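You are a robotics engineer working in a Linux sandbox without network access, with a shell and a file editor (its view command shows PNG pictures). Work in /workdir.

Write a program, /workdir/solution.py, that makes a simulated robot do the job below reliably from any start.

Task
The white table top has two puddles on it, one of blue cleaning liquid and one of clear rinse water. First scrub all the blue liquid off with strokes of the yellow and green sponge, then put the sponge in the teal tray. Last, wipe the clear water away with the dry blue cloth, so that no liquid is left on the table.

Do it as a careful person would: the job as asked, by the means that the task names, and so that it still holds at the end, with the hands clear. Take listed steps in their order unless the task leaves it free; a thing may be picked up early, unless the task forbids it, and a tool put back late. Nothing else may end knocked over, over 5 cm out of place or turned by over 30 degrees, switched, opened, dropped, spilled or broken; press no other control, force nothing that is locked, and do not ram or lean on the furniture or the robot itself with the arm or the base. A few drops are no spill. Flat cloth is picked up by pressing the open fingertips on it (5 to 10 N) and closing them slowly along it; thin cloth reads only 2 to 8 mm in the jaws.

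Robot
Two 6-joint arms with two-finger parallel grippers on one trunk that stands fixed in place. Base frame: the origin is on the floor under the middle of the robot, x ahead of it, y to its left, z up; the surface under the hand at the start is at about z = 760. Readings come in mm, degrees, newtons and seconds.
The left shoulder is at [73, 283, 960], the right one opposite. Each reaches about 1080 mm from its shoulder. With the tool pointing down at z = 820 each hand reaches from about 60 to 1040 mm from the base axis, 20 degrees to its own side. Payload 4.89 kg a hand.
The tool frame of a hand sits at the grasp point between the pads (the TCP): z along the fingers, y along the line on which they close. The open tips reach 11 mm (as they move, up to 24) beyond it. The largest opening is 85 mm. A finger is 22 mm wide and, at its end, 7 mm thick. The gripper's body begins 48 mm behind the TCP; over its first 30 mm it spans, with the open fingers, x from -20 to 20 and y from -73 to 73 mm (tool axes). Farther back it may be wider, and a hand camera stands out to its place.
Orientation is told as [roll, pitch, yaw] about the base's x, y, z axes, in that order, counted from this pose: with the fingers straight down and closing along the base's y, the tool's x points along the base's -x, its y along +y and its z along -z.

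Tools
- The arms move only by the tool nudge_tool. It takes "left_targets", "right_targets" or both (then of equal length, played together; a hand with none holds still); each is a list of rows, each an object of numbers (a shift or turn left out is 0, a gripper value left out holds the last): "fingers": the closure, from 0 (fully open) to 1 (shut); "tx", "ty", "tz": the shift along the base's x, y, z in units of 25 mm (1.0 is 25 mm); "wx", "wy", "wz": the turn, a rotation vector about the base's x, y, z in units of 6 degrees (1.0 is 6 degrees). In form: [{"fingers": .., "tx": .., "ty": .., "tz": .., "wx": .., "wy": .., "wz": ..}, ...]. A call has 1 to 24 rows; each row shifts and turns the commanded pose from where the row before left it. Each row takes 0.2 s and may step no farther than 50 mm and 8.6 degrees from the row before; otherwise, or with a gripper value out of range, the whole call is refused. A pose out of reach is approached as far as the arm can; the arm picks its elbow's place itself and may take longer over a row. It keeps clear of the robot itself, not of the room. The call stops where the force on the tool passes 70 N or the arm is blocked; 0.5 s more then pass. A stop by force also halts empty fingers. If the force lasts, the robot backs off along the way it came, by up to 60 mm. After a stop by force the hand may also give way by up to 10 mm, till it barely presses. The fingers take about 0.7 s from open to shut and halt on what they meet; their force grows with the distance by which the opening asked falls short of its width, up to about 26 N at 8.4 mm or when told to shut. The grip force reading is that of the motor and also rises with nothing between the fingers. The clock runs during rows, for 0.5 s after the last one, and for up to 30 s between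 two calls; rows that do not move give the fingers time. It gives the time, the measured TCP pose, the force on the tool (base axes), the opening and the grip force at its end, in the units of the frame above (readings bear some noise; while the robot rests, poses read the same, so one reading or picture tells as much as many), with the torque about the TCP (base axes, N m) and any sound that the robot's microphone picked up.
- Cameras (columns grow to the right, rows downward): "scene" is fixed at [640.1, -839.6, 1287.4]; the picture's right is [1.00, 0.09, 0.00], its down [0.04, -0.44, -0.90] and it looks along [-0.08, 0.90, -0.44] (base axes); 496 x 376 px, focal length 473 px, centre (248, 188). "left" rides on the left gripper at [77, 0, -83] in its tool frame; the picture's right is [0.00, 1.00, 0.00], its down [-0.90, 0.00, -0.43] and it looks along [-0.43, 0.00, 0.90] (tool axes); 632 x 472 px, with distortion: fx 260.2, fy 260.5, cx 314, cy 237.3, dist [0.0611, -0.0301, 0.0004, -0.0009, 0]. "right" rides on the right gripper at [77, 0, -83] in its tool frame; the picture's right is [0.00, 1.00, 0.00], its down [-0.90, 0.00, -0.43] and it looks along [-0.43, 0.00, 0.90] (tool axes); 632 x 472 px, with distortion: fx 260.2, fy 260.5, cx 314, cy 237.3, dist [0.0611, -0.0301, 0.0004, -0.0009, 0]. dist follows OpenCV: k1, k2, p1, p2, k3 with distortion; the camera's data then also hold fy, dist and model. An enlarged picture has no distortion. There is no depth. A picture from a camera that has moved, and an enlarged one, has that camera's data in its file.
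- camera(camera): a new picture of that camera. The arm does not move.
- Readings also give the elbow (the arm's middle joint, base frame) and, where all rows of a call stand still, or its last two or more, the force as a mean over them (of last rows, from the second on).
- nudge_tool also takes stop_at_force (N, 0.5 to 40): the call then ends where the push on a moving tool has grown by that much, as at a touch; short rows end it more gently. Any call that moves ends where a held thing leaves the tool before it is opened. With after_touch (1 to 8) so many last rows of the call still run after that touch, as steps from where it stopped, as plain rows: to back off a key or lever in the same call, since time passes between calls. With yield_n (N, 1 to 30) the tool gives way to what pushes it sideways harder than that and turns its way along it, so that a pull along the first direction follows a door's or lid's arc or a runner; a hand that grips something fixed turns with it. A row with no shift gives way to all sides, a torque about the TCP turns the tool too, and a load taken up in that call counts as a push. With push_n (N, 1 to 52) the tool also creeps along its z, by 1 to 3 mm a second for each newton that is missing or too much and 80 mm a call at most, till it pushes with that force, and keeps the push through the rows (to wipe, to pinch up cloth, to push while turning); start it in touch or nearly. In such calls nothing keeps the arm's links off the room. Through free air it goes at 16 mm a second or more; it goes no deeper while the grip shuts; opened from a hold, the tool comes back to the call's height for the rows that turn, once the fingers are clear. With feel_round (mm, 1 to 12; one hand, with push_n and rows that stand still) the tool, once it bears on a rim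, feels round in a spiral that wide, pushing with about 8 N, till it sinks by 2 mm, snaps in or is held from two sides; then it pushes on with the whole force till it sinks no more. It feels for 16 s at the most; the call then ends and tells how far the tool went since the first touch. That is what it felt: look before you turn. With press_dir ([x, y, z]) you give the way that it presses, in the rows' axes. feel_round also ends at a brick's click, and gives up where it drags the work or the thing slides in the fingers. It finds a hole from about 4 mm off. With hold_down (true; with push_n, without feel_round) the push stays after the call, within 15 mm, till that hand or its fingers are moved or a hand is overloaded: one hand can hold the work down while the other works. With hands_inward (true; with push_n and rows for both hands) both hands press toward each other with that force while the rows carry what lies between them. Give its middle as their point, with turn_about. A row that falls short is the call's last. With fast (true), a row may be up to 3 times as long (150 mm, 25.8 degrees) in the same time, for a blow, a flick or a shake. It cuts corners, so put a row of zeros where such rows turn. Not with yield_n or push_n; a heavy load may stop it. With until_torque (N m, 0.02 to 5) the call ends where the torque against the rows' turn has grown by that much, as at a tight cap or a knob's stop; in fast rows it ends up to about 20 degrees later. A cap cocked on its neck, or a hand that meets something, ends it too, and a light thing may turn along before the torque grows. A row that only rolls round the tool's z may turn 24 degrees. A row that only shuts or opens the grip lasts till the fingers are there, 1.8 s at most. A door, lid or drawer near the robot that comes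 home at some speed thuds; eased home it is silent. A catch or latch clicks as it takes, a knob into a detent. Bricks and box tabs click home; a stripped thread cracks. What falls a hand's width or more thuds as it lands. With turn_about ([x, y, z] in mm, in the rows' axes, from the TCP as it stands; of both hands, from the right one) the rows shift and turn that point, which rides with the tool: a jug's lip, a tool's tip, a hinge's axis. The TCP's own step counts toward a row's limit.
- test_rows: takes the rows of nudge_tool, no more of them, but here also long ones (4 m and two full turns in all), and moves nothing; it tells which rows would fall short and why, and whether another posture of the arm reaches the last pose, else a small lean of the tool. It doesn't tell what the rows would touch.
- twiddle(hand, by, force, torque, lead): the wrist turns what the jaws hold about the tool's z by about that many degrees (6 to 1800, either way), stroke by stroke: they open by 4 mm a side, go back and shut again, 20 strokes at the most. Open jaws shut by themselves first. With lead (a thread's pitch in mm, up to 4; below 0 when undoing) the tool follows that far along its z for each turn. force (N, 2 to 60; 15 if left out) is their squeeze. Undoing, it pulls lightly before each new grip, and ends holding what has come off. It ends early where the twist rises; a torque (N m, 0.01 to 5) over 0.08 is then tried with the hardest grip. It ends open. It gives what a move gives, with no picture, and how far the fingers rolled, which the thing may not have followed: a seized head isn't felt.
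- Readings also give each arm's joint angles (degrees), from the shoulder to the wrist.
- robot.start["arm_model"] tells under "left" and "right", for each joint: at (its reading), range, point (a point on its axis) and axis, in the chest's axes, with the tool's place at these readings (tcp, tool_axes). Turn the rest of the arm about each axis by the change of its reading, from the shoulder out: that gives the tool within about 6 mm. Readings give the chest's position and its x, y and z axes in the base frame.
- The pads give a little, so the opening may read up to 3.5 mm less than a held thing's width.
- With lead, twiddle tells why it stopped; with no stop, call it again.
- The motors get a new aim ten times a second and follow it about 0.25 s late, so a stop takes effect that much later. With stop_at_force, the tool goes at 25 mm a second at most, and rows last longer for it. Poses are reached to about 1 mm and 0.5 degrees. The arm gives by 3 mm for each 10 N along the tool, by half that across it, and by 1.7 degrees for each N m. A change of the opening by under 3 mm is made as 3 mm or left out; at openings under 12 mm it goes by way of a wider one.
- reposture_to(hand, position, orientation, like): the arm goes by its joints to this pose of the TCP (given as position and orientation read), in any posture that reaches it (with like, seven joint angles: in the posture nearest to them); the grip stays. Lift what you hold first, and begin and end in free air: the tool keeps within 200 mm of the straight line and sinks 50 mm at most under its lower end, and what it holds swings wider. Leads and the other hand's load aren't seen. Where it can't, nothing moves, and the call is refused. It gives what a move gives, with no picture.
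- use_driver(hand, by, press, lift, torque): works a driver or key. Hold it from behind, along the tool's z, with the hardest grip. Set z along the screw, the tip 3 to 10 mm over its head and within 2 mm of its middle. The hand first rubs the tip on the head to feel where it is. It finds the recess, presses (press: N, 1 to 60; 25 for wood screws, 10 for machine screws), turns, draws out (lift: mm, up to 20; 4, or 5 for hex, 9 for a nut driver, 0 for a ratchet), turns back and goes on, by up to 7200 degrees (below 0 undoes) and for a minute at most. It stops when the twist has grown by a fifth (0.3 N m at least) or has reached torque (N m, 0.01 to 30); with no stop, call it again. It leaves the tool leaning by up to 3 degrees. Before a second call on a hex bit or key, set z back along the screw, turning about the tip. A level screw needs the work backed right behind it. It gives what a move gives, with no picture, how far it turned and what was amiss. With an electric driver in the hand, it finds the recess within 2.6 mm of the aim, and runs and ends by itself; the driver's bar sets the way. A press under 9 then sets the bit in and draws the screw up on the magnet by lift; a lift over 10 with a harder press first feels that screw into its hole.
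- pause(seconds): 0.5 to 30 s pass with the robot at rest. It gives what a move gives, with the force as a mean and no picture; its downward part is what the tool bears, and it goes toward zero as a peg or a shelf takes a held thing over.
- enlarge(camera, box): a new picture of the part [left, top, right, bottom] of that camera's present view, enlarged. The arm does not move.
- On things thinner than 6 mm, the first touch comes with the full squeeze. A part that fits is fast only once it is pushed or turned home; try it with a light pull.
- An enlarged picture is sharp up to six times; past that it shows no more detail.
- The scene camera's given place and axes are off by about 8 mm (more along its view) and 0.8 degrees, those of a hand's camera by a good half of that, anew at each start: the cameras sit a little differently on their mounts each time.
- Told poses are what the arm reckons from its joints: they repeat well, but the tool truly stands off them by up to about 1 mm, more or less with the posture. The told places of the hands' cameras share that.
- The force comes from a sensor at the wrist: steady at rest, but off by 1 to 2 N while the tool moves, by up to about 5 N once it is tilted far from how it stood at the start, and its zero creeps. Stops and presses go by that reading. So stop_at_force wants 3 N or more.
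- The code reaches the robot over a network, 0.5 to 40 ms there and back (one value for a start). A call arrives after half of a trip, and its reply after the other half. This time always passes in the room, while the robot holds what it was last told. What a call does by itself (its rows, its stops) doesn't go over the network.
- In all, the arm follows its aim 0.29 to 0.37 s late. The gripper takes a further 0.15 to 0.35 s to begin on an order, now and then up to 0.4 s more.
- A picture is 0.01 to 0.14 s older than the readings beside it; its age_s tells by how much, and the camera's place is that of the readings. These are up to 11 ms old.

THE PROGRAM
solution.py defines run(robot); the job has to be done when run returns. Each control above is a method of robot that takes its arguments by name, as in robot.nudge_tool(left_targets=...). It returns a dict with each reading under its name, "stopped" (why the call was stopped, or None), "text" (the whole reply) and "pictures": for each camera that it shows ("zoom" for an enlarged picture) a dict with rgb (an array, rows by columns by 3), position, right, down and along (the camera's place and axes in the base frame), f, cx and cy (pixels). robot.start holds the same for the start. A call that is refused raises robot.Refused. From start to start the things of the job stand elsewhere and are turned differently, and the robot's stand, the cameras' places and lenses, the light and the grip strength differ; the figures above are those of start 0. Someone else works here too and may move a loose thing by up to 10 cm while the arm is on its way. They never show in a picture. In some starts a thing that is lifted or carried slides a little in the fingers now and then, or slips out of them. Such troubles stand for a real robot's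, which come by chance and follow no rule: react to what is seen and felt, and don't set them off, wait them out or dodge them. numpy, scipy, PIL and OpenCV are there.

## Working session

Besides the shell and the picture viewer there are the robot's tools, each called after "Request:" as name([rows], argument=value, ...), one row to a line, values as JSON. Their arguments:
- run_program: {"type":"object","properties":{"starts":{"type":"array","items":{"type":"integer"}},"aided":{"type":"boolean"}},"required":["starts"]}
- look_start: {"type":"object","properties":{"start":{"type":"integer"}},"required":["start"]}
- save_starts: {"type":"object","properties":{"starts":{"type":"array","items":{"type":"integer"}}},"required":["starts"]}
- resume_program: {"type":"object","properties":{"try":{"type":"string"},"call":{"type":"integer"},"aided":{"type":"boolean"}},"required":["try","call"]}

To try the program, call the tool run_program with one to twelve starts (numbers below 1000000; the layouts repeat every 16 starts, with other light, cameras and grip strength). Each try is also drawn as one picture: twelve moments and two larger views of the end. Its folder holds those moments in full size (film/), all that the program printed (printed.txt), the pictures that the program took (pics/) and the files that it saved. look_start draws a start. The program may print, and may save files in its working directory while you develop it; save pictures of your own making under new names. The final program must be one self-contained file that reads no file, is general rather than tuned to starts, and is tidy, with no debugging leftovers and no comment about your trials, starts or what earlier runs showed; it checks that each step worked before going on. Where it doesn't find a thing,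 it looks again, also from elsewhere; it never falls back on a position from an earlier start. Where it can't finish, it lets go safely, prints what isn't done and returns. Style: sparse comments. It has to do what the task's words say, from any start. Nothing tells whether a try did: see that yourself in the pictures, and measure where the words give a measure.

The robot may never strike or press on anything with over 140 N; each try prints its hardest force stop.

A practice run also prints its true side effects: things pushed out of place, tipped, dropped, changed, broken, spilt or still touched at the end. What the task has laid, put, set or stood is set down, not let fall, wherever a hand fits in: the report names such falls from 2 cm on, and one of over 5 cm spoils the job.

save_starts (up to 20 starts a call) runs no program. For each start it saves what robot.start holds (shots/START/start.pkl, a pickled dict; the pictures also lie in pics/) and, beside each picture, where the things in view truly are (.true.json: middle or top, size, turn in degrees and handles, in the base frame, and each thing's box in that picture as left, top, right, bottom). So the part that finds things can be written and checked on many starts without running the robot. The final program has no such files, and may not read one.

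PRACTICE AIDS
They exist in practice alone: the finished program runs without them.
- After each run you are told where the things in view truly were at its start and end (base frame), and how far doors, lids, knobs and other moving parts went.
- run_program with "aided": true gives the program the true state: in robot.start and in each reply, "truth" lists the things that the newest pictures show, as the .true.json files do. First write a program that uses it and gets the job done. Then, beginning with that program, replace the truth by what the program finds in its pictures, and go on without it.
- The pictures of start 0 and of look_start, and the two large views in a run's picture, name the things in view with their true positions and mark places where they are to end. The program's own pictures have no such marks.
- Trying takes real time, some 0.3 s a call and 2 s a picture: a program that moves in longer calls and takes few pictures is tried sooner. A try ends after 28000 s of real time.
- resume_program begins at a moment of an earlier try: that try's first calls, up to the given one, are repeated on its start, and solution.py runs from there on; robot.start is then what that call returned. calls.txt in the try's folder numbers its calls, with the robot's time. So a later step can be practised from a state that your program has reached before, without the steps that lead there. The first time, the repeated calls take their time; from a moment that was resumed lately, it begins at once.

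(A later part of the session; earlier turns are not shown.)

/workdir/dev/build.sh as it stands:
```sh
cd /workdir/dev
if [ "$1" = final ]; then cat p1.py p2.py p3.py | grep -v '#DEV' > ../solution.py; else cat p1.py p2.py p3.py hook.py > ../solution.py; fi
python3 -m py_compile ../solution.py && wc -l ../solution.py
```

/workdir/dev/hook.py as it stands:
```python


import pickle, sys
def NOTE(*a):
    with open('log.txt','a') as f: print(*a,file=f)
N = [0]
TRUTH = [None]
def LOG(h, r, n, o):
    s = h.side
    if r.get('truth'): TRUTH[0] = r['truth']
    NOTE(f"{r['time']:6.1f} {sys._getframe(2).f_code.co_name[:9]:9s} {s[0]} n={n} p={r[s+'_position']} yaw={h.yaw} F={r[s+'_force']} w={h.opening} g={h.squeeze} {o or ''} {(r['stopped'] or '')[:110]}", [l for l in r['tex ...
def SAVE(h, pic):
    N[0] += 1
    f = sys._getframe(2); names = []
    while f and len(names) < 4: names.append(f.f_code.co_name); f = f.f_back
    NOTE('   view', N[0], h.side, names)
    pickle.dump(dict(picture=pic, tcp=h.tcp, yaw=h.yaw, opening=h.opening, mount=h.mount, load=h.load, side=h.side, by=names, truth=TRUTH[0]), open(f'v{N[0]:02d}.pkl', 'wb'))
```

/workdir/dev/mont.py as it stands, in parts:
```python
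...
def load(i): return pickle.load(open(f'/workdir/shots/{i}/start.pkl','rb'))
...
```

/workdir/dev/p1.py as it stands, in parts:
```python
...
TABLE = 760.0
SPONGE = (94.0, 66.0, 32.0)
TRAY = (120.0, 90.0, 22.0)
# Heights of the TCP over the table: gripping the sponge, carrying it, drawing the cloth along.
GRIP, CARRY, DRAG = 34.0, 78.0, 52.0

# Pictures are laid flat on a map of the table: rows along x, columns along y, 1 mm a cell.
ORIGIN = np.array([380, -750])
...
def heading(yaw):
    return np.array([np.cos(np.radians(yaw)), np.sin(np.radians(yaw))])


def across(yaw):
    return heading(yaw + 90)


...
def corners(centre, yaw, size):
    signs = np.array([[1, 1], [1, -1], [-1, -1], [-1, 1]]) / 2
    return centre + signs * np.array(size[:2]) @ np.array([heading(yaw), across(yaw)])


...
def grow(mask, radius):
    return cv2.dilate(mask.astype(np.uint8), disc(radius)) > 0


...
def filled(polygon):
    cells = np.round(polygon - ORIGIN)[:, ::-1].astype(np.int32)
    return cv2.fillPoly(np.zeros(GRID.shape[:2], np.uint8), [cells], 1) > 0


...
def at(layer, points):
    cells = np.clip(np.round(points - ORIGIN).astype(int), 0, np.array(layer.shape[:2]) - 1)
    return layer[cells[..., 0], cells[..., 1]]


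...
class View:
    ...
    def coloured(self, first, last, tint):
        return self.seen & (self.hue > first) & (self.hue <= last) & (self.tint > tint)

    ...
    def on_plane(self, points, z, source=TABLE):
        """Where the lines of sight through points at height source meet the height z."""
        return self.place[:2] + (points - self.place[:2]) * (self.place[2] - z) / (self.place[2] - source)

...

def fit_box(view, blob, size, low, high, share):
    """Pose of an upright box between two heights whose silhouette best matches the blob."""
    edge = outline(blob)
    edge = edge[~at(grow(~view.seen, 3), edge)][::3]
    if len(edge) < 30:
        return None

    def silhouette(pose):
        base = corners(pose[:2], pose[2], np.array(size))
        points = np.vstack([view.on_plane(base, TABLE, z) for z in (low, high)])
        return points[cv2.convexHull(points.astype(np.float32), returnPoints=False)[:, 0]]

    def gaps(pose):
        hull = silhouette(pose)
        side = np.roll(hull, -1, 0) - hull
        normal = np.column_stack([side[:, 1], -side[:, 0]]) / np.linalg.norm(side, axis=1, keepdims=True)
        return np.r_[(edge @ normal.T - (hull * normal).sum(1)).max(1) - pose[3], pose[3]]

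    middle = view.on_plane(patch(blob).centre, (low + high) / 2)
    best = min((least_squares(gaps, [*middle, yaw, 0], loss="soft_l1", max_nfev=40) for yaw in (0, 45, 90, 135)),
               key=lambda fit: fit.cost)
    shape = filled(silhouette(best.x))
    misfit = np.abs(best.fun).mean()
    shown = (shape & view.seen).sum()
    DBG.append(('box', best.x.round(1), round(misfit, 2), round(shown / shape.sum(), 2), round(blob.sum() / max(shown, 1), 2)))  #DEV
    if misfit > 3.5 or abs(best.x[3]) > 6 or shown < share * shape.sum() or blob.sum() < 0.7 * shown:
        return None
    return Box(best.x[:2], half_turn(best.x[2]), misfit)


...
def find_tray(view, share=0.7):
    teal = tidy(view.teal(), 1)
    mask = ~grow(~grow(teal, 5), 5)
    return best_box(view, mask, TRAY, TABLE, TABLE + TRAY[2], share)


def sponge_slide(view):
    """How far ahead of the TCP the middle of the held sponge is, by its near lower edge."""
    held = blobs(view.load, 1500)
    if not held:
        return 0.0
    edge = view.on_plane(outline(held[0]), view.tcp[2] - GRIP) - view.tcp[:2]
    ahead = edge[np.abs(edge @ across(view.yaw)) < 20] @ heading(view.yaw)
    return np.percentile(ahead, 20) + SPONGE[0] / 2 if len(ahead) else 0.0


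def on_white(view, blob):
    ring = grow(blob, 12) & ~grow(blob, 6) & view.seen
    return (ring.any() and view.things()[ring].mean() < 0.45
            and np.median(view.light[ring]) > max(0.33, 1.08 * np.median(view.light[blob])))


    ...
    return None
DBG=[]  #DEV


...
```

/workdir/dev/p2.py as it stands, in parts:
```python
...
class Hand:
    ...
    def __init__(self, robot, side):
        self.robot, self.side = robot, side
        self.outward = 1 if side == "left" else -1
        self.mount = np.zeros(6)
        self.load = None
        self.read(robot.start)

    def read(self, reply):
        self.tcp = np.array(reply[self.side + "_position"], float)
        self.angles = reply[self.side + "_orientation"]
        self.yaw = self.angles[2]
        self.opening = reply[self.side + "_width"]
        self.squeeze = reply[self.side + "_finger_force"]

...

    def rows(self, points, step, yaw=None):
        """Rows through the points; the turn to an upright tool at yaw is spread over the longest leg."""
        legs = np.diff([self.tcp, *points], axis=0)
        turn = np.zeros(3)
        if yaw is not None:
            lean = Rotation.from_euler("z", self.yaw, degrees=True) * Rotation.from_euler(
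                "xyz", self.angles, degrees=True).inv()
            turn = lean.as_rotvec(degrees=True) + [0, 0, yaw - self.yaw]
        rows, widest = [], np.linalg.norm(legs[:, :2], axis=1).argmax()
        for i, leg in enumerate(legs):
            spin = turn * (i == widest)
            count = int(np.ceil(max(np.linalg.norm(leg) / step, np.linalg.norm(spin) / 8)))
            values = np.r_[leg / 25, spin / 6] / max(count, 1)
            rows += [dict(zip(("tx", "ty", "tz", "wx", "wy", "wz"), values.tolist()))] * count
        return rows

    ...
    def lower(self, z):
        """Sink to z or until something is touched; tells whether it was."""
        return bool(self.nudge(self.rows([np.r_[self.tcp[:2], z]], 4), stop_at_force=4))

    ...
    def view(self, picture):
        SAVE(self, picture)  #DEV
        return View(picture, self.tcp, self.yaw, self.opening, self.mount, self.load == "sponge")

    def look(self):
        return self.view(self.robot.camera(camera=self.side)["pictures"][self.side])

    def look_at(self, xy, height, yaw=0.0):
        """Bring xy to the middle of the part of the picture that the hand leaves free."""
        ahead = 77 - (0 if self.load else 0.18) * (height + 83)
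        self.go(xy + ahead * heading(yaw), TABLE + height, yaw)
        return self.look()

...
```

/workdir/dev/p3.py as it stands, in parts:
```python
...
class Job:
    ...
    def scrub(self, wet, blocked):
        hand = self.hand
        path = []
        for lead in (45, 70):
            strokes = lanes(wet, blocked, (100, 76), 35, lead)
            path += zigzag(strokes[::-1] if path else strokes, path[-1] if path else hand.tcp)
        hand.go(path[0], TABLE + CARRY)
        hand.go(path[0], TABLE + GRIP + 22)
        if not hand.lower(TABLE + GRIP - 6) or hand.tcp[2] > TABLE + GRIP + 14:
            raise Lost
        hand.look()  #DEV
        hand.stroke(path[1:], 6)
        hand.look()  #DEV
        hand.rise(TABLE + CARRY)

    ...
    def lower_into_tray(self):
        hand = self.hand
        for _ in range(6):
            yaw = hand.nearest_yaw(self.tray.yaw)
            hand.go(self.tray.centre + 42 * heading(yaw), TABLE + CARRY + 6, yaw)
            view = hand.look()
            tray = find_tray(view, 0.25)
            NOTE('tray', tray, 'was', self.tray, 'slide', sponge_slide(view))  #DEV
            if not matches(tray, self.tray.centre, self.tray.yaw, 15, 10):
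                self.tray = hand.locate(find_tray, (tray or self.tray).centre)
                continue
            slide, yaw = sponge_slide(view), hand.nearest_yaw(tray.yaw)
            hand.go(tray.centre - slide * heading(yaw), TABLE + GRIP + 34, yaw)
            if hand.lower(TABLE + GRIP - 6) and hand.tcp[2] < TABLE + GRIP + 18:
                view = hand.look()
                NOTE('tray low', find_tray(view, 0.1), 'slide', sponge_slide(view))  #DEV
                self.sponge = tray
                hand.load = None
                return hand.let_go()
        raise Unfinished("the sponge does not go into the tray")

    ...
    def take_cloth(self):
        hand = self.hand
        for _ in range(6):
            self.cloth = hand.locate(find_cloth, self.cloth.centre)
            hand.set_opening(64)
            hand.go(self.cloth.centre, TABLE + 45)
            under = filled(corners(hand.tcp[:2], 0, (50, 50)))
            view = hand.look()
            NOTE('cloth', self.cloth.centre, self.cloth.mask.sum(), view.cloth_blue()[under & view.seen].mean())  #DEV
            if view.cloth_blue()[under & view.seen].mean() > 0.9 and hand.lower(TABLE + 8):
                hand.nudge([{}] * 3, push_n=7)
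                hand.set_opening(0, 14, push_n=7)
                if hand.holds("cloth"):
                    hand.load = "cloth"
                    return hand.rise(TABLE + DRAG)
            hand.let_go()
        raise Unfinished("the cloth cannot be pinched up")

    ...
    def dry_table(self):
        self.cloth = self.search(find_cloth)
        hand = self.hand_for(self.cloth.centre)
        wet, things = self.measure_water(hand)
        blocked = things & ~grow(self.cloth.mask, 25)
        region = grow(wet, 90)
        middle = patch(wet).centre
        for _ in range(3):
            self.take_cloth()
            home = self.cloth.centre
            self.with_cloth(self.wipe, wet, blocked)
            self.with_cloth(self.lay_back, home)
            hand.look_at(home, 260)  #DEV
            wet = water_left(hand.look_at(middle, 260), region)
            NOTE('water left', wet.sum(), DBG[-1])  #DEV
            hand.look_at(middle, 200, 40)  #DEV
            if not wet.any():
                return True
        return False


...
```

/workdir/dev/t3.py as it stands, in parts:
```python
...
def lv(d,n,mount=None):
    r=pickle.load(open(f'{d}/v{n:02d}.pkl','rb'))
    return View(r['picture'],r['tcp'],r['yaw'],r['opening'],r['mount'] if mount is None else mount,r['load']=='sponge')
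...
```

View /workdir/dev/t.png

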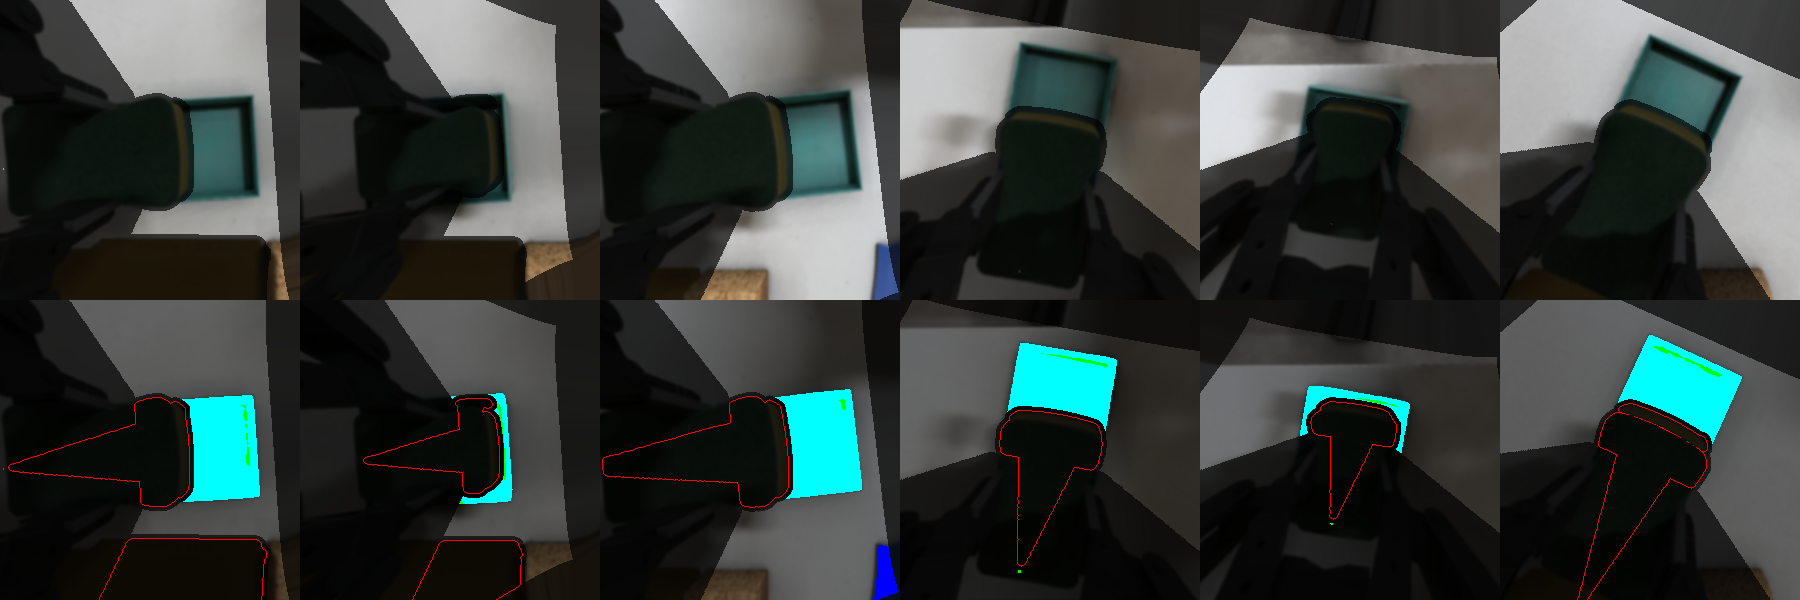

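```bash
cd /workdir; tail -8 runs/009_start0/calls.txt | cut -c1-400; tail -12 runs/009_start3/log.txt | cut -c1-150; cat > solution.py <<'EOF'
import numpy as np
def run(robot):
    def rows(d):
        n=int(np.ceil(np.linalg.norm(d)/45)); return [dict(zip(('tx','ty','tz'),(np.array(d)/n/25).tolist()))]*n
    pos={s:np.array(robot.start[s+'_position']) for s in ('left','right')}
    def go(s,p):
        r=robot.nudge_tool(**{s+'_targets':rows(np.array(p)-pos[s])}); pos[s]=np.array(r[s+'_position']); return r
    go('right',[700,0,930])
    for park in ([470,400,1050],[400,500,1050],[300,450,1050],[350,400,1100],[250,500,1000]):
        r=go('left',park); print('park',park,pos['left'],r['left_elbow'],r['left_joint angles'])
        for p in ([740,200,930],[740,280,930],[700,280,1020],[550,250,930],[800,280,800]):
            t=robot.test_rows(right_targets=rows(np.array(p)-pos['right']))
            print('   ',p,t['text'][:330].replace('\n',' '))
    r=go('right',[740,280,930]); print(r['text'])
    print({k:[(j['range']) for j in v['joints']] if 'joints' in v else v for k,v in robot.start['arm_model'].items() if k=='right'})
EOF
```

```text
54 99.1 s nudge_tool
55 99.1 s camera
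56 99.4 s camera
57 100.7 s nudge_tool
58 101.6 s nudge_tool
59 102.5 s nudge_tool
60 107.0 s nudge_tool
61 108.1 s nudge_tool
  98.2 rise      r n=2 p=[667.4, 138.2, 860.7] yaw=56.0 F=[0.0, -0.4, -0.5] w=70.4 g=0.1   
  99.8 set_openi r n=3 p=[667.3, 138.2, 860.7] yaw=56.0 F=[-0.1, -0.4, -0.4] w=85.2 g=0.0   
 102.6 go        r n=11 p=[721.0, 169.8, 929.4] yaw=0.0 F=[-0.4, 0.6, -0.2] w=85.2 g=0.0   
   view 21 right ['look', 'look_at', 'tour', 'locate']
   view 22 right ['look', 'stow_sponge', 'run', '<module>']
 104.1 go        r n=2 p=[722.9, 173.2, 929.9] yaw=0.1 F=[-0.6, 0.0, -0.1] w=85.2 g=0.1   
   view 23 right ['look', 'look_at', 'tour', 'locate']
 105.5 go        r n=4 p=[708.1, 171.2, 999.4] yaw=-0.4 F=[-0.2, 0.2, 0.6] w=85.2 g=0.0   
 106.4 go        r n=2 p=[706.5, 170.5, 1009.2] yaw=0.1 F=[-0.1, 0.1, 0.1] w=85.2 g=0.1   
 107.2 go        r n=2 p=[705.0, 170.7, 1012.0] yaw=0.1 F=[0.2, -0.2, -0.2] w=85.2 g=0.0   
 111.4 go        r n=17 p=[469.4, -400.9, 1050.4] yaw=-0.3 F=[-0.5, -0.1, -0.3] w=85.2 g=0.1   
 112.4 go        l n=2 p=[469.7, 400.3, 1050.1] yaw=0.0 F=[0.5, 0.5, -0.2] w=85.2 g=0.1   
```

Request:
run_program(starts=[0], aided=true)

```text
start 0: the program ran to its end; ended at 11 s after 32 calls; force stops 0; side effects: sponge was laid on the spill, not wiped over it; picture: runs/010_start0/film.png
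truly, at the start (base frame, mm): sponge middle [654.0, -189.0, 776.0]; printed tray middle [708.0, 159.0, 771.0], turned 96.0 degrees; microfibre cloth middle [898.0, 325.0, 763.0], its own corners [[811.0, 419.0, 763.0], [805.0, 243.0, 763.0], [980.0, 236.0, 764.0], [987.0, 410.0, 763.0]], 100% lying open; flat-nose pliers middle [718.0, 568.0, 766.0], turned -90.0 degrees; flat-nose pliers handle middle [685.0, 597.0, 766.0], turned to -0.0 degrees (shut 0.0, open 28.0); printed cable clip middle [800.0, 566.0, 767.0], turned -10.0 degrees; long-nose pliers middle [648.0, 681.0, 766.0], turned -90.0 degrees; printed cable clip middle [803.0, 594.0, 767.0], turned 10.0 degrees; long-nose pliers handle middle [593.0, 684.0, 766.0], turned to -0.0 degrees (shut 0.0, open 28.0)
truly, at the end (base frame, mm): sponge middle [654.0, -189.0, 776.0]; printed tray middle [708.0, 159.0, 771.0], turned 96.0 degrees; microfibre cloth middle [898.0, 325.0, 763.0], its own corners [[811.0, 419.0, 763.0], [805.0, 243.0, 763.0], [980.0, 236.0, 764.0], [987.0, 410.0, 763.0]], 100% lying open; sanding block middle [885.0, 102.0, 775.0], turned 0.0 degrees; failed print middle [1029.0, 115.0, 771.0], turned -91.0 degrees; smooth build plate middle [971.0, -65.0, 761.0], turned -90.0 degrees; support scrap middle [1065.0, 55.0, 769.0], turned -20.0 degrees; flat-nose pliers middle [718.0, 568.0, 766.0], turned -90.0 degrees; printed cable clip middle [800.0, 566.0, 767.0], turned -10.0 degrees; purge curl middle [1098.0, 72.0, 765.0], turned -20.0 degrees; purge curl middle [1115.0, 94.0, 767.0], turned -90.0 degrees; flat-nose pliers handle middle [685.0, 597.0, 766.0], turned to -0.0 degrees (shut 0.0, open 28.0); small filament spool middle [939.0, 549.0, 783.0], turned -50.0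 degrees; printed cable clip middle [803.0, 594.0, 767.0], turned 10.0 degrees
truly, parts that move: flat-nose pliers handle turns from 0 (shut) to 28 (open) degrees: -0 at the start, -0 to -0 on the way, -0 at the end; long-nose pliers handle turns from 0 (shut) to 28 (open) degrees: -0 at the start, -0 to -0 on the way, -0 at the end
.8, -63.6]
    [740, 200, 930] right hand would fall short: row 5 (row 5: joint 3 at its end (1 is at the shoulder); short by 25.0 mm and 0.0 degrees; no clear posture reaches the last pose from here; it does with the tool turned by [30.0, 0.0, 0.0] degrees about the base axes)
    [740, 280, 930] right hand would fall short: row 5, 6, 7 (row 5: joint 3 at its end (1 is at the shoulder); short by 15.0 mm and 0.0 degrees; no clear posture reaches the last pose from here)
    [700, 280, 1020] right hand would fall short: row 5, 6, 7 (row 5: joint 3 at its end (1 is at the shoulder); short by 12.0 mm and 0.0 degrees; no clear posture reaches the last pose from here)
    [550, 250, 930] every row is in reach
    [800, 280, 800] right hand would fall short: row 6, 7, 8 (row 6: joint 3 at its end (1 is at the shoulder); short by 42.0 mm and 0.0 degrees; no clear posture reaches the last pose from here)
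time: 10.9
left_position: [250.2, 500.3, 1000.2]
left_orientation: [0.0, 0.0, 0.0]
left_force: [0.4, 0.0, 0.1]
left_ft_torque: [0.0, 0.05, 0.01]
left_width: 85.1
left_finger_force: 0.0
left_joint angles: [-63.4, -51.9, 0.0, 139.0, 87.0, 90.0, -63.4]
left_elbow: [-83.0, 118.0, 1221.8]
right_position: [726.2, 186.3, 929.5]
right_orientation: [0.2, -0.3, -0.1]
right_force: [0.2, 0.0, -0.1]
right_ft_torque: [0.0, 0.03, 0.0]
right_width: 85.1
right_finger_force: 0.1
right_joint angles: [33.8, 74.2, 0.0, 1.6, 76.2, 90.0, 33.8]
right_elbow: [395.8, -187.1, 1075.1]
right hand out of reach, approached as far as the arm can: row 5 (row 5: joint 3 at its end (1 is at the shoulder); short by 15.0 mm and 0.0 degrees)
right joints allow a turn about the tool's z of: [140.0, -200.0]
chest position: [0.3, 0.2, 960.1]
chest axes: [[1.0, 0.0001, -0.0002], [-0.0001, 1.0, 0.0], [0.0002, 0.0, 1.0]]
{'right': {'at': [14.99, 5.65, 0.0, 90.03, 95.79, 89.93, 15.07], 'range': [[-170.0, 170.0], [-95.0, 112.0], [0.0, 0.0], [2.0, 164.0], [-66.0, 273.0], [-170.0, 170.0], [-175.0, 175.0]], 'point': [[60.0, -420.0, 0.0], [24.3, -286.7, 0.0], [24.3, -286.7, 0.0], [98.6, -402.4, 422.9], [475.4, -301.5, 384.2], [442.5, -178.8, 384.2], [539.3, -152.8, 284.4]], 'axis': [[0.0, 0.0, 1.0], [-0.2587, 0.966, 0.0], [0.0, 0.0, 0.0], [-0.2587, 0.966, 0.0], [0.2587, -0.966, 0.0], [-0.966, -0.2587, -0.0021], [0.0017, 0.0016, -1.0]], 'slides': [False, False, False, False, False, False, False], 'tcp': [539.5, -152.6, 142.4], 'tool_axes': [[-1.0, 0.0013, -0.0017], [0.0013, 1.0, 0.0016], [0.0017, 0.0016, -1.0]]}}
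```

```bash
cd /workdir/dev; python3 - <<'EOF'
s=open('p1.py').read()
a=s.index("def sponge_slide(view):"); b=s.index("def on_white(view, blob):")
s=s[:a]+'''def sponge_slide(view):
    """How far ahead of the TCP the middle of the held sponge is, by its near lower edge."""
    ahead, aside = np.meshgrid(np.arange(20, -100, -1.0), np.arange(-12, 13, 3.0))
    points = view.tcp[:2] + ahead[..., None] * heading(view.yaw) + aside[..., None] * across(view.yaw)
    held = at(~grow(~grow(view.load, 4), 4), view.on_plane(points, TABLE, view.tcp[2] - GRIP))
    beyond = np.cumsum(~held & (np.cumsum(held, axis=1) > 0), axis=1) > 0
    if not beyond[:, -1].any():
        return None
    return np.median(ahead[0, beyond.argmax(1)][beyond[:, -1]]) + SPONGE[0] / 2


'''+s[b:]
open('p1.py','w').write(s)
EOF
cat > g3.py <<'EOF'
from t3 import *
import sys
for d in sorted(glob.glob(sys.argv[1])):
    for f in sorted(glob.glob(d+'/v*.pkl')):
        r=pickle.load(open(f,'rb'))
        if r['load']=='sponge':
            v=lv(d,int(f[-6:-4])); T={t['name']:t for t in r['truth'] or []}
            o=''
            if r['by'][1]=='lower_into_tray' and v.tcp[2]<820:
                p1.DBG.clear(); t=find_tray(v,0.05); o=(t and t.centre.round(), p1.DBG[:1])
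            print(f[8:],r['by'][1],round(v.tcp[2]),round(sponge_slide(v),1),o)
EOF
python3 g3.py '../runs/009_start[0245]' | sed -e 's/np.float64//g; s/array//g'
```

```text
009_start0/v12.pkl scrub 797 0.0 
009_start0/v13.pkl scrub 793 1.0 
009_start0/v14.pkl look_at 842 -1.0 
009_start0/v15.pkl look_at 842 -1.0 
009_start0/v16.pkl look_at 842 -1.0 
009_start0/v17.pkl lower_into_tray 844 -2.0 
009_start0/v18.pkl lower_into_tray 809 1.0 (None, [])
009_start2/v12.pkl scrub 797 -2.0 
009_start2/v13.pkl scrub 792 -1.0 
009_start2/v14.pkl look_at 842 -2.0 
009_start2/v15.pkl look_at 842 -2.0 
009_start2/v16.pkl look_at 842 -2.0 
009_start2/v17.pkl lower_into_tray 843 -2.0 
009_start2/v18.pkl lower_into_tray 800 -2.0 (None, [('box', ([688.9,  26.6, 183.9, -18.8]), (0.7), (0.4), (0.2))])
009_start4/v12.pkl scrub 798 0.0 
009_start4/v13.pkl scrub 793 0.0 
009_start4/v14.pkl look_at 842 0.0 
009_start4/v15.pkl look_at 842 0.0 
009_start4/v16.pkl look_at 842 0.0 
009_start4/v17.pkl lower_into_tray 844 -1.0 
009_start4/v18.pkl lower_into_tray 800 -1.0 (([536.,  62.]), [('box', ([536.3,  61.8, 170.1,  -2.3]), (0.34), (0.13), (0.77))])
009_start5/v12.pkl scrub 799 -2.0 
009_start5/v13.pkl scrub 792 0.0 
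009_start5/v14.pkl look_at 842 -2.0 
009_start5/v15.pkl look_at 842 -2.0 
009_start5/v16.pkl look_at 842 -2.0 
009_start5/v17.pkl lower_into_tray 844 -3.0 
009_start5/v18.pkl lower_into_tray 843 -3.0 
009_start5/v19.pkl lower_into_tray 843 -3.0 
009_start5/v20.pkl lower_into_tray 843 -3.0 
009_start5/v21.pkl lower_into_tray 844 -3.0 
009_start5/v22.pkl lower_into_tray 843 -3.0 
```

```bash
cd /workdir/dev; python3 - <<'EOF'
s=open('p1.py').read()
a=s.index("    def silhouette(pose):"); b=s.index("    def gaps(pose):")
s=s[:a]+s[b:]
s=s.replace("hull = silhouette(pose)","hull = silhouette(view, pose[:2], pose[2], size, low, high)")
s=s.replace("shape = filled(silhouette(best.x))","shape = filled(silhouette(view, best.x[:2], best.x[2], size, low, high))")
s=s.replace("def fit_box(view,",'''def silhouette(view, centre, yaw, size, low, high):
    points = np.vstack([view.on_plane(corners(centre, yaw, size), TABLE, z) for z in (low, high)])
    return points[cv2.convexHull(points.astype(np.float32), returnPoints=False)[:, 0]]


def fit_box(view,''')
s=s.replace("def sponge_slide(view):",'''def tray_stands(view, tray):
    """Whether the little that the held sponge leaves in sight still shows the tray at that place."""
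    shape = filled(silhouette(view, tray.centre, tray.yaw, TRAY, TABLE, TABLE + TRAY[2])) & view.seen
    teal = view.coloured(-72, 16, 0.2) & grow(shape, 15)
    NOTE('   stands', shape.sum(), round((shape & teal).sum() / max((shape | teal).sum(), 1), 2))  #DEV
    return (shape & teal).sum() > 0.5 * (shape | teal).sum()


def sponge_slide(view):''')
s=s.replace("""    if not beyond[:, -1].any():
        return None
""","""    if not beyond[:, -1].any():
        return 0.0
""")
s=s.replace("DBG=[]  #DEV","DBG=[]  #DEV\ndef NOTE(*a): print(*a)  #DEV")
open('p1.py','w').write(s)

s=open('p2.py').read()
s=s.replace("""        self.load = None
        self.read(robot.start)
""","""        self.load = None
        self.shoulder = np.array(robot.start["arm_model"][side]["point"][0][:2])
        self.read(robot.start)
""")
s=s.replace('''    def rows(self, points''','''    def within_reach(self, xy, z):
        """The place nearest to xy where the upright tool can be at height z."""
        way = xy - self.shoulder
        return self.shoulder + way * min(1, (REACH - 0.3 * max(z - 860, 0)) / np.linalg.norm(way))

    def rows(self, points''')
s=s.replace("        self.go(xy + ahead * heading(yaw), TABLE + height, yaw)","        self.go(self.within_reach(xy + ahead * heading(yaw), TABLE + height), TABLE + height, yaw)")
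open('p2.py','w').write(s)
s=open('p1.py').read()
s=s.replace("GRIP, CARRY, DRAG = 34.0, 78.0, 52.0\n","GRIP, CARRY, DRAG = 34.0, 78.0, 52.0\nREACH = 905.0\n")
open('p1.py','w').write(s)

s=open('p3.py').read()
s=s.replace("hand.go(self.tray.centre + 42 * heading(yaw), TABLE + CARRY + 6, yaw)","hand.go(hand.within_reach(self.tray.centre + 36 * heading(yaw), TABLE + CARRY), TABLE + CARRY + 6, yaw)")
s=s.replace("""            if hand.lower(TABLE + GRIP - 6) and hand.tcp[2] < TABLE + GRIP + 18:
                view = hand.look()
                NOTE('tray low', find_tray(view, 0.1), 'slide', sponge_slide(view))  #DEV
""","""            if hand.lower(TABLE + GRIP - 6) and hand.tcp[2] < TABLE + GRIP + 21 and tray_stands(hand.look(), tray):
""")
s=s.replace("        hand.look()  #DEV\n","")
s=s.replace("            hand.go(self.cloth.centre, TABLE + 45)","            hand.go(hand.within_reach(self.cloth.centre, TABLE), TABLE + 45)")
s=s.replace("home = self.cloth.centre","home = hand.tcp[:2]")
s=s.replace("            hand.look_at(middle, 200, 40)  #DEV\n","")
open('p3.py','w').write(s)
s=open('hook.py').read()
s=s.replace("""    with open('log.txt','a') as f: print(*a,file=f)""","""    t = ' '.join(map(str, a))
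    for w in ('np.float64', 'np.float32', 'np.int64', 'array', 'Box', 'centre=', 'misfit=', '(', ')'): t = t.replace(w, '')
    with open('log.txt','a') as f: print(re.sub(r'(\\d\\.\\d\\d\\d)\\d+', r'\\1', t),file=f)""").replace("import pickle, sys","import pickle, sys, re")
s=s.replace("{(r['stopped'] or '')[:110]}","{(r['stopped'] or '')[:130]}").replace("if 'sound' in l or 'hear' in l]","if 'sound' in l or 'hear' in l or 'reach' in l]")
open('hook.py','w').write(s)
EOF
sh build.sh; python3 - <<'EOF'
from t3 import *
for d,n in (('009_start2',18),('009_start4',18),('009_start0',18)):
    t=find_tray(lv('../runs/'+d,17),.25)
    for dx in ((0,0),(6,0),(0,6),(-6,0),(0,-6),(15,0),(0,15)): print(d,dx,end=''); tray_stands(lv('../runs/'+d,n),t._replace(centre=t.centre+dx))
EOF
```

```text
797 ../solution.py
009_start2 (0, 0)   stands 1609 0.8
009_start2 (6, 0)   stands 1888 0.61
009_start2 (0, 6)   stands 2289 0.56
009_start2 (-6, 0)   stands 1704 0.48
009_start2 (0, -6)   stands 936 0.66
009_start2 (15, 0)   stands 2397 0.43
009_start2 (0, 15)   stands 3323 0.38
009_start4 (0, 0)   stands 1934 0.79
009_start4 (6, 0)   stands 1283 0.6
009_start4 (0, 6)   stands 2083 0.59
009_start4 (-6, 0)   stands 2587 0.59
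009_start4 (0, -6)   stands 1907 0.59
009_start4 (15, 0)   stands 669 0.37
009_start4 (0, 15)   stands 2616 0.36
009_start0 (0, 0)   stands 290 0.95
009_start0 (6, 0)   stands 343 0.8
009_start0 (0, 6)   stands 302 0.92
009_start0 (-6, 0)   stands 439 0.63
009_start0 (0, -6)   stands 288 0.96
009_start0 (15, 0)   stands 589 0.47
009_start0 (0, 15)   stands 386 0.66
```

Request:
run_program(starts=[0,1,3,5,6,7,8,9,10,11,12,13], aided=true)

```text
start 0: the program ran to its end; ended at 223 s after 101 calls; force stops 0; side effects: none; picture: runs/011_start0/film.png
truly, at the start (base frame, mm): sponge middle [654.0, -189.0, 776.0]; printed tray middle [708.0, 159.0, 771.0], turned 96.0 degrees; microfibre cloth middle [898.0, 325.0, 763.0], its own corners [[811.0, 419.0, 763.0], [805.0, 243.0, 763.0], [980.0, 236.0, 764.0], [987.0, 410.0, 763.0]], 100% lying open; flat-nose pliers middle [718.0, 568.0, 766.0], turned -90.0 degrees; flat-nose pliers handle middle [685.0, 597.0, 766.0], turned to -0.0 degrees (shut 0.0, open 28.0); printed cable clip middle [800.0, 566.0, 767.0], turned -10.0 degrees; long-nose pliers middle [648.0, 681.0, 766.0], turned -90.0 degrees; printed cable clip middle [803.0, 594.0, 767.0], turned 10.0 degrees; long-nose pliers handle middle [593.0, 684.0, 766.0], turned to -0.0 degrees (shut 0.0, open 28.0)
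truly, at the end (base frame, mm): sponge middle [709.0, 156.0, 778.0]; printed tray middle [708.0, 159.0, 771.0], turned 96.0 degrees; microfibre cloth middle [895.0, 330.0, 769.0], its own corners [[799.0, 359.0, 763.0], [819.0, 253.0, 763.0], [983.0, 274.0, 764.0], [918.0, 423.0, 763.0]], 71% lying open; flat-nose pliers middle [718.0, 568.0, 766.0], turned -90.0 degrees; flat-nose pliers handle middle [685.0, 597.0, 766.0], turned to -0.0 degrees (shut 0.0, open 28.0); long-nose pliers handle middle [593.0, 684.0, 766.0], turned to -0.0 degrees (shut 0.0, open 28.0); long-nose pliers middle [648.0, 681.0, 766.0], turned -90.0 degrees
truly, parts that move: flat-nose pliers handle turns from 0 (shut) to 28 (open) degrees: -0 at the start, -0 to -0 on the way, -0 at the end; long-nose pliers handle turns from 0 (shut) to 28 (open) degrees: -0 at the start, -0 to -0 on the way, -0 at the end; spool scale tare button slides from 0 (shut) to 2 (open) mm: -0 at the start, -0 to -0 on the way, -0 at the end; end nippers handle turns from 0 (shut) to 28 (open) degrees: -0 at the start, -0 to -0 on the way, -0 at the end
Done.

start 1: the simulator could not run this start; take another

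start 3: the simulator could not run this start; take another

start 5: the simulator could not run this start; take another

start 6: the program ran to its end; ended at 220 s after 97 calls; force stops 0; side effects: none; picture: runs/011_start6/film.png
truly, at the start (base frame, mm): sponge middle [639.0, -107.0, 776.0]; printed tray middle [499.0, -24.0, 771.0], turned -172.0 degrees; microfibre cloth middle [798.0, 325.0, 763.0], its own corners [[711.0, 419.0, 763.0], [705.0, 243.0, 763.0], [880.0, 236.0, 764.0], [887.0, 410.0, 763.0]], 100% lying open; flat-nose pliers middle [618.0, 568.0, 766.0], turned -90.0 degrees; sanding block middle [785.0, 102.0, 775.0], turned 0.0 degrees; printed cable clip middle [700.0, 566.0, 767.0], turned -10.0 degrees; flat-nose pliers handle middle [585.0, 597.0, 766.0], turned to -0.0 degrees (shut 0.0, open 28.0); printed cable clip middle [703.0, 594.0, 767.0], turned 10.0 degrees; spool scale tare button middle [749.0, -375.0, 779.0], slid to -0.0 (shut 0.0, open 2.0); small filament spool middle [839.0, 549.0, 783.0], turned -50.0 degrees
truly, at the end (base frame, mm): sponge middle [503.0, -24.0, 778.0]; printed tray middle [499.0, -24.0, 771.0], turned -172.0 degrees; microfibre cloth middle [794.0, 318.0, 766.0], its own corners [[692.0, 330.0, 763.0], [712.0, 244.0, 763.0], [886.0, 257.0, 766.0], [840.0, 424.0, 763.0]], 82% lying open; flat-nose pliers middle [618.0, 568.0, 766.0], turned -90.0 degrees; flat-nose pliers handle middle [585.0, 597.0, 766.0], turned to -0.0 degrees (shut 0.0, open 28.0); spool scale tare button middle [749.0, -375.0, 779.0], slid to -0.0 (shut 0.0, open 2.0); long-nose pliers middle [548.0, 681.0, 766.0], turned -90.0 degrees; long-nose pliers handle middle [493.0, 684.0,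 766.0], turned to -0.0 degrees (shut 0.0, open 28.0); printed cable clip middle [700.0, 566.0, 767.0], turned -10.0 degrees; printed cable clip middle [703.0, 594.0, 767.0], turned 10.0 degrees
truly, parts that move: flat-nose pliers handle turns from 0 (shut) to 28 (open) degrees: -0 at the start, -0 to -0 on the way, -0 at the end; spool scale tare button slides from 0 (shut) to 2 (open) mm: -0 at the start, -0 to -0 on the way, -0 at the end; long-nose pliers handle turns from 0 (shut) to 28 (open) degrees: -0 at the start, -0 to -0 on the way, -0 at the end; plate cleaner trigger turns from 0 (shut) to 20 (open) degrees: -0 at the start, -0 to -0 on the way, -0 at the end
Done.

start 7: the program ran to its end; ended at 205 s after 97 calls; force stops 0; side effects: none; picture: runs/011_start7/film.png
truly, at the start (base frame, mm): sponge middle [630.0, -232.0, 776.0]; printed tray middle [646.0, 7.0, 771.0], turned -124.0 degrees; microfibre cloth middle [848.0, 325.0, 763.0], its own corners [[761.0, 419.0, 763.0], [755.0, 243.0, 763.0], [930.0, 236.0, 764.0], [937.0, 410.0, 763.0]], 100% lying open; spool scale tare button middle [799.0, -375.0, 779.0], slid to -0.0 (shut 0.0, open 2.0); spool scale middle [885.0, -320.0, 769.0], turned -90.0 degrees; marker pen middle [875.0, -455.0, 769.0], turned -2.0 degrees; smooth build plate middle [921.0, -65.0, 761.0], turned -90.0 degrees; sanding block middle [835.0, 102.0, 775.0], turned 0.0 degrees
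truly, at the end (base frame, mm): sponge middle [651.0, 8.0, 778.0]; printed tray middle [646.0, 7.0, 771.0], turned -124.0 degrees; microfibre cloth middle [842.0, 321.0, 767.0], its own corners [[743.0, 314.0, 763.0], [760.0, 258.0, 763.0], [932.0, 252.0, 763.0], [884.0, 417.0, 763.0]], 73% lying open; flat-nose pliers middle [668.0, 568.0, 766.0], turned -90.0 degrees; flat-nose pliers handle middle [635.0, 597.0, 766.0], turned to -0.0 degrees (shut 0.0, open 28.0); long-nose pliers middle [598.0, 681.0, 766.0], turned -90.0 degrees; long-nose pliers handle middle [543.0, 684.0, 766.0], turned to -0.0 degrees (shut 0.0, open 28.0); spool scale tare button middle [799.0, -375.0, 779.0], slid to -0.0 (shut 0.0, open 2.0); filament spool middle [685.0, 761.0, 951.0], turned -90.0 degrees; printed cable clip middle [750.0, 566.0, 767.0], turned -10.0 degrees; printed cable clip middle [753.0, 594.0, 767.0], turned 10.0 degrees
truly, parts that move: spool scale tare button slides from 0 (shut) to 2 (open) mm: -0 at the start, -0 to -0 on the way, -0 at the end; flat-nose pliers handle turns from 0 (shut) to 28 (open) degrees: -0 at the start, -0 to -0 on the way, -0 at the end; long-nose pliers handle turns from 0 (shut) to 28 (open) degrees: -0 at the start, -0 to -0 on the way, -0 at the end; plate cleaner trigger turns from 0 (shut) to 20 (open) degrees: -0 at the start, -0 to -0 on the way, -0 at the end; end nippers handle turns from 0 (shut) to 28 (open) degrees: -0 at the start, -0 to -0 on the way, -0 at the end
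Done.

start 8: the simulator could not run this start; take another

start 9: the program did not end by itself; ended at 50 s after 31 calls; force stops 0; side effects: sponge is still touched; sponge was laid on the spill, not wiped over it; picture: runs/011_start9/film.png
truly, at the start (base frame, mm): sponge middle [599.0, -91.0, 776.0]; printed tray middle [557.0, 54.0, 771.0], turned -47.0 degrees; microfibre cloth middle [848.0, 325.0, 763.0], its own corners [[761.0, 419.0, 763.0], [755.0, 243.0, 763.0], [930.0, 236.0, 764.0], [937.0, 410.0, 763.0]], 100% lying open; flat-nose pliers middle [668.0, 568.0, 766.0], turned -90.0 degrees; spool scale middle [885.0, -320.0, 769.0], turned -90.0 degrees; flat-nose pliers handle middle [635.0, 597.0, 766.0], turned to -0.0 degrees (shut 0.0, open 28.0); printed cable clip middle [750.0, 566.0, 767.0], turned -10.0 degrees
truly, at the end (base frame, mm): sponge middle [582.0, -251.0, 813.0]; printed tray middle [557.0, 54.0, 771.0], turned -47.0 degrees; microfibre cloth middle [848.0, 325.0, 763.0], its own corners [[761.0, 419.0, 763.0], [755.0, 243.0, 763.0], [930.0, 236.0, 764.0], [937.0, 410.0, 763.0]], 100% lying open; spool scale tare button middle [799.0, -375.0, 779.0], slid to -0.0 (shut 0.0, open 2.0); spool scale middle [885.0, -320.0, 769.0], turned -90.0 degrees; marker pen middle [875.0, -455.0, 769.0], turned -2.0 degrees; flat-nose pliers middle [668.0, 568.0, 766.0], turned -90.0 degrees; flat-nose pliers handle middle [635.0, 597.0, 766.0], turned to -0.0 degrees (shut 0.0, open 28.0); smooth build plate middle [921.0, -65.0, 761.0], turned -90.0 degrees; long-nose pliers middle [598.0, 681.0, 766.0], turned -90.0 degrees; long-nose pliers handle middle [543.0, 684.0, 766.0], turned to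 -0.0 degrees (shut 0.0, open 28.0); filament spool middle [685.0, 761.0, 951.0], turned -90.0 degrees; printed cable clip middle [750.0, 566.0, 767.0], turned -10.0 degrees; sanding block middle [835.0, 102.0, 775.0], turned 0.0 degrees; printed cable clip middle [753.0, 594.0, 767.0], turned 10.0 degrees
truly, parts that move: flat-nose pliers handle turns from 0 (shut) to 28 (open) degrees: -0 at the start, -0 to -0 on the way, -0 at the end; long-nose pliers handle turns from 0 (shut) to 28 (open) degrees: -0 at the start, -0 to -0 on the way, -0 at the end; spool scale tare button slides from 0 (shut) to 2 (open) mm: -0 at the start, -0 to -0 on the way, -0 at the end

start 10: the program ran to its end; ended at 217 s after 97 calls; force stops 0; side effects: none; picture: runs/011_start10/film.png
truly, at the start (base frame, mm): sponge middle [720.0, -137.0, 776.0]; printed tray middle [614.0, 7.0, 771.0], turned 40.0 degrees; microfibre cloth middle [848.0, 325.0, 763.0], its own corners [[761.0, 419.0, 763.0], [755.0, 243.0, 763.0], [930.0, 236.0, 764.0], [937.0, 410.0, 763.0]], 100% lying open; spool scale tare button middle [799.0, -375.0, 779.0], slid to -0.0 (shut 0.0, open 2.0); spool scale middle [885.0, -320.0, 769.0], turned -90.0 degrees; sanding block middle [835.0, 102.0, 775.0], turned 0.0 degrees
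truly, at the end (base frame, mm): sponge middle [617.0, 9.0, 778.0]; printed tray middle [614.0, 7.0, 771.0], turned 40.0 degrees; microfibre cloth middle [837.0, 332.0, 770.0], its own corners [[745.0, 327.0, 763.0], [764.0, 260.0, 763.0], [933.0, 292.0, 764.0], [838.0, 421.0, 763.0]], 65% lying open; flat-nose pliers middle [668.0, 568.0, 766.0], turned -90.0 degrees; flat-nose pliers handle middle [635.0, 597.0, 766.0], turned to -0.0 degrees (shut 0.0, open 28.0); long-nose pliers middle [598.0, 681.0, 766.0], turned -90.0 degrees; long-nose pliers handle middle [543.0, 684.0, 766.0], turned to -0.0 degrees (shut 0.0, open 28.0); spool scale tare button middle [799.0, -375.0, 779.0], slid to -0.0 (shut 0.0, open 2.0); printed cable clip middle [750.0, 566.0, 767.0], turned -10.0 degrees; printed cable clip middle [753.0, 594.0, 767.0], turned 10.0 degrees
truly, parts that move: spool scale tare button slides from 0 (shut) to 2 (open) mm: -0 at the start, -0 to -0 on the way, -0 at the end; flat-nose pliers handle turns from 0 (shut) to 28 (open) degrees: -0 at the start, -0 to -0 on the way, -0 at the end; long-nose pliers handle turns from 0 (shut) to 28 (open) degrees: -0 at the start, -0 to -0 on the way, -0 at the end; bed adhesive spray trigger turns from 0 (shut) to 20 (open) degrees: -0 at the start, -0 to -0 on the way, -0 at the end
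Done.

start 11: the program ran to its end; ended at 254 s after 99 calls; force stops 0; side effects: none; picture: runs/011_start11/film.png
truly, at the start (base frame, mm): sponge middle [566.0, -201.0, 776.0]; printed tray middle [608.0, -18.0, 771.0], turned 99.0 degrees; microfibre cloth middle [798.0, 275.0, 763.0], its own corners [[711.0, 369.0, 763.0], [705.0, 193.0, 763.0], [880.0, 186.0, 764.0], [887.0, 360.0, 763.0]], 100% lying open; flat-nose pliers middle [618.0, 518.0, 766.0], turned -90.0 degrees; printed cable clip middle [700.0, 516.0, 767.0], turned -10.0 degrees; small filament spool middle [839.0, 499.0, 783.0], turned -50.0 degrees; printed cable clip middle [703.0, 544.0, 767.0], turned 10.0 degrees; flat-nose pliers handle middle [585.0, 547.0, 766.0], turned to -0.0 degrees (shut 0.0, open 28.0); sanding block middle [785.0, 52.0, 775.0], turned 0.0 degrees; dryer cord middle [934.0, 452.0, 773.0]; spool scale tare button middle [749.0, -425.0, 779.0], slid to -0.0 (shut 0.0, open 2.0); long-nose pliers middle [548.0, 631.0, 766.0], turned -90.0 degrees; spool scale middle [835.0, -370.0, 769.0], turned -90.0 degrees; filament spool middle [635.0, 711.0, 951.0], turned -90.0 degrees; printed shelf bracket middle [1022.0, 379.0, 797.0], turned -90.0 degrees; smooth build plate middle [871.0, -115.0, 761.0], turned -90.0 degrees
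truly, at the end (base frame, mm): sponge middle [609.0, -21.0, 778.0]; printed tray middle [608.0, -18.0, 771.0], turned 99.0 degrees; microfibre cloth middle [797.0, 278.0, 767.0], its own corners [[697.0, 286.0, 763.0], [715.0, 202.0, 763.0], [885.0, 228.0, 764.0], [841.0, 386.0, 763.0]], 79% lying open; flat-nose pliers middle [618.0, 518.0, 766.0], turned -90.0 degrees; flat-nose pliers handle middle [585.0, 547.0, 766.0], turned to -0.0 degrees (shut 0.0, open 28.0); long-nose pliers middle [548.0, 631.0, 766.0], turned -90.0 degrees; filament spool middle [635.0, 711.0, 951.0], turned -90.0 degrees; long-nose pliers handle middle [493.0, 634.0, 766.0], turned to -0.0 degrees (shut 0.0, open 28.0); printed cable clip middle [700.0, 516.0, 767.0], turned -10.0 degrees; spool scale tare button middle [749.0, -425.0, 779.0], slid to -0.0 (shut 0.0, open 2.0); printed cable clip middle [703.0, 544.0, 767.0], turned 10.0 degrees; support scrap middle [543.0, 716.0, 773.0], turned -82.0 degrees; dryer door middle [581.0, 807.0, 958.0], turned to 0.0 degrees (shut 0.0, open 92.0)
truly, parts that move: flat-nose pliers handle turns from 0 (shut) to 28 (open) degrees: -0 at the start, -0 to -0 on the way, -0 at the end; spool scale tare button slides from 0 (shut) to 2 (open) mm: -0 at the start, -0 to -0 on the way, -0 at the end; long-nose pliers handle turns from 0 (shut) to 28 (open) degrees: -0 at the start, -0 to -0 on the way, -0 at the end; dryer door turns from 0 (shut) to 92 (open) degrees: 0 at the start, 0 to 0 on the way, 0 at the end; outer right roller turns from 0 (shut) to 360 (open) degrees: 0 at the start, 0 to 0 on the way, 0 at the end; end nippers handle turns from 0 (shut) to 28 (open) degrees: -0 at the start, -0 to -0 on the way, -0 at the end
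Done.

start 12: the simulator could not run this start; take another

start 13: the program did not end by itself; ended at 44 s after 27 calls; force stops 0; side effects: sponge is still touched; picture: runs/011_start13/film.png
truly, at the start (base frame, mm): sponge middle [623.0, -185.0, 776.0]; printed tray middle [671.0, 43.0, 771.0], turned 107.0 degrees; microfibre cloth middle [848.0, 325.0, 763.0], its own corners [[761.0, 419.0, 763.0], [755.0, 243.0, 763.0], [930.0, 236.0, 764.0], [937.0, 410.0, 763.0]], 100% lying open; spool scale tare button middle [799.0, -375.0, 779.0], slid to -0.0 (shut 0.0, open 2.0); spool scale middle [885.0, -320.0, 769.0], turned -90.0 degrees; smooth build plate middle [921.0, -65.0, 761.0], turned -90.0 degrees; marker pen middle [875.0, -455.0, 769.0], turned -2.0 degrees; sanding block middle [835.0, 102.0, 775.0], turned 0.0 degrees; purge curl middle [1030.0, -212.0, 766.0], turned 50.0 degrees
truly, at the end (base frame, mm): sponge middle [606.0, -455.0, 776.0]; printed tray middle [671.0, 43.0, 771.0], turned 107.0 degrees; microfibre cloth middle [848.0, 325.0, 763.0], its own corners [[761.0, 419.0, 763.0], [755.0, 243.0, 763.0], [930.0, 236.0, 764.0], [937.0, 410.0, 763.0]], 100% lying open; spool scale tare button middle [799.0, -375.0, 779.0], slid to -0.0 (shut 0.0, open 2.0); marker pen middle [875.0, -455.0, 769.0], turned -2.0 degrees; test cube middle [800.0, -660.0, 772.0], turned 78.0 degrees; spool scale middle [885.0, -320.0, 769.0], turned -90.0 degrees; test cube middle [815.0, -710.0, 772.0], turned 93.0 degrees; fit gauge middle [940.0, -540.0, 768.0], turned -90.0 degrees; printed gear middle [885.0, -680.0, 765.0], turned -90.0 degrees; flat-nose pliers middle [668.0, 568.0, 766.0], turned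 -90.0 degrees; flat-nose pliers handle middle [635.0, 597.0, 766.0], turned to -0.0 degrees (shut 0.0, open 28.0); long-nose pliers middle [598.0, 681.0, 766.0], turned -90.0 degrees; long-nose pliers handle middle [543.0, 684.0, 766.0], turned to -0.0 degrees (shut 0.0, open 28.0); printed block middle [970.0, -645.0, 770.0], turned 0.0 degrees; printed plant pot middle [1025.0, -460.0, 790.0], turned -90.0 degrees
truly, parts that move: spool scale tare button slides from 0 (shut) to 2 (open) mm: -0 at the start, -0 to -0 on the way, -0 at the end; flat-nose pliers handle turns from 0 (shut) to 28 (open) degrees: -0 at the start, -0 to -0 on the way, -0 at the end; long-nose pliers handle turns from 0 (shut) to 28 (open) degrees: -0 at the start, -0 to -0 on the way, -0 at the end; plate cleaner trigger turns from 0 (shut) to 20 (open) degrees: -0 at the start, -0 to -0 on the way, -0 at the end
```

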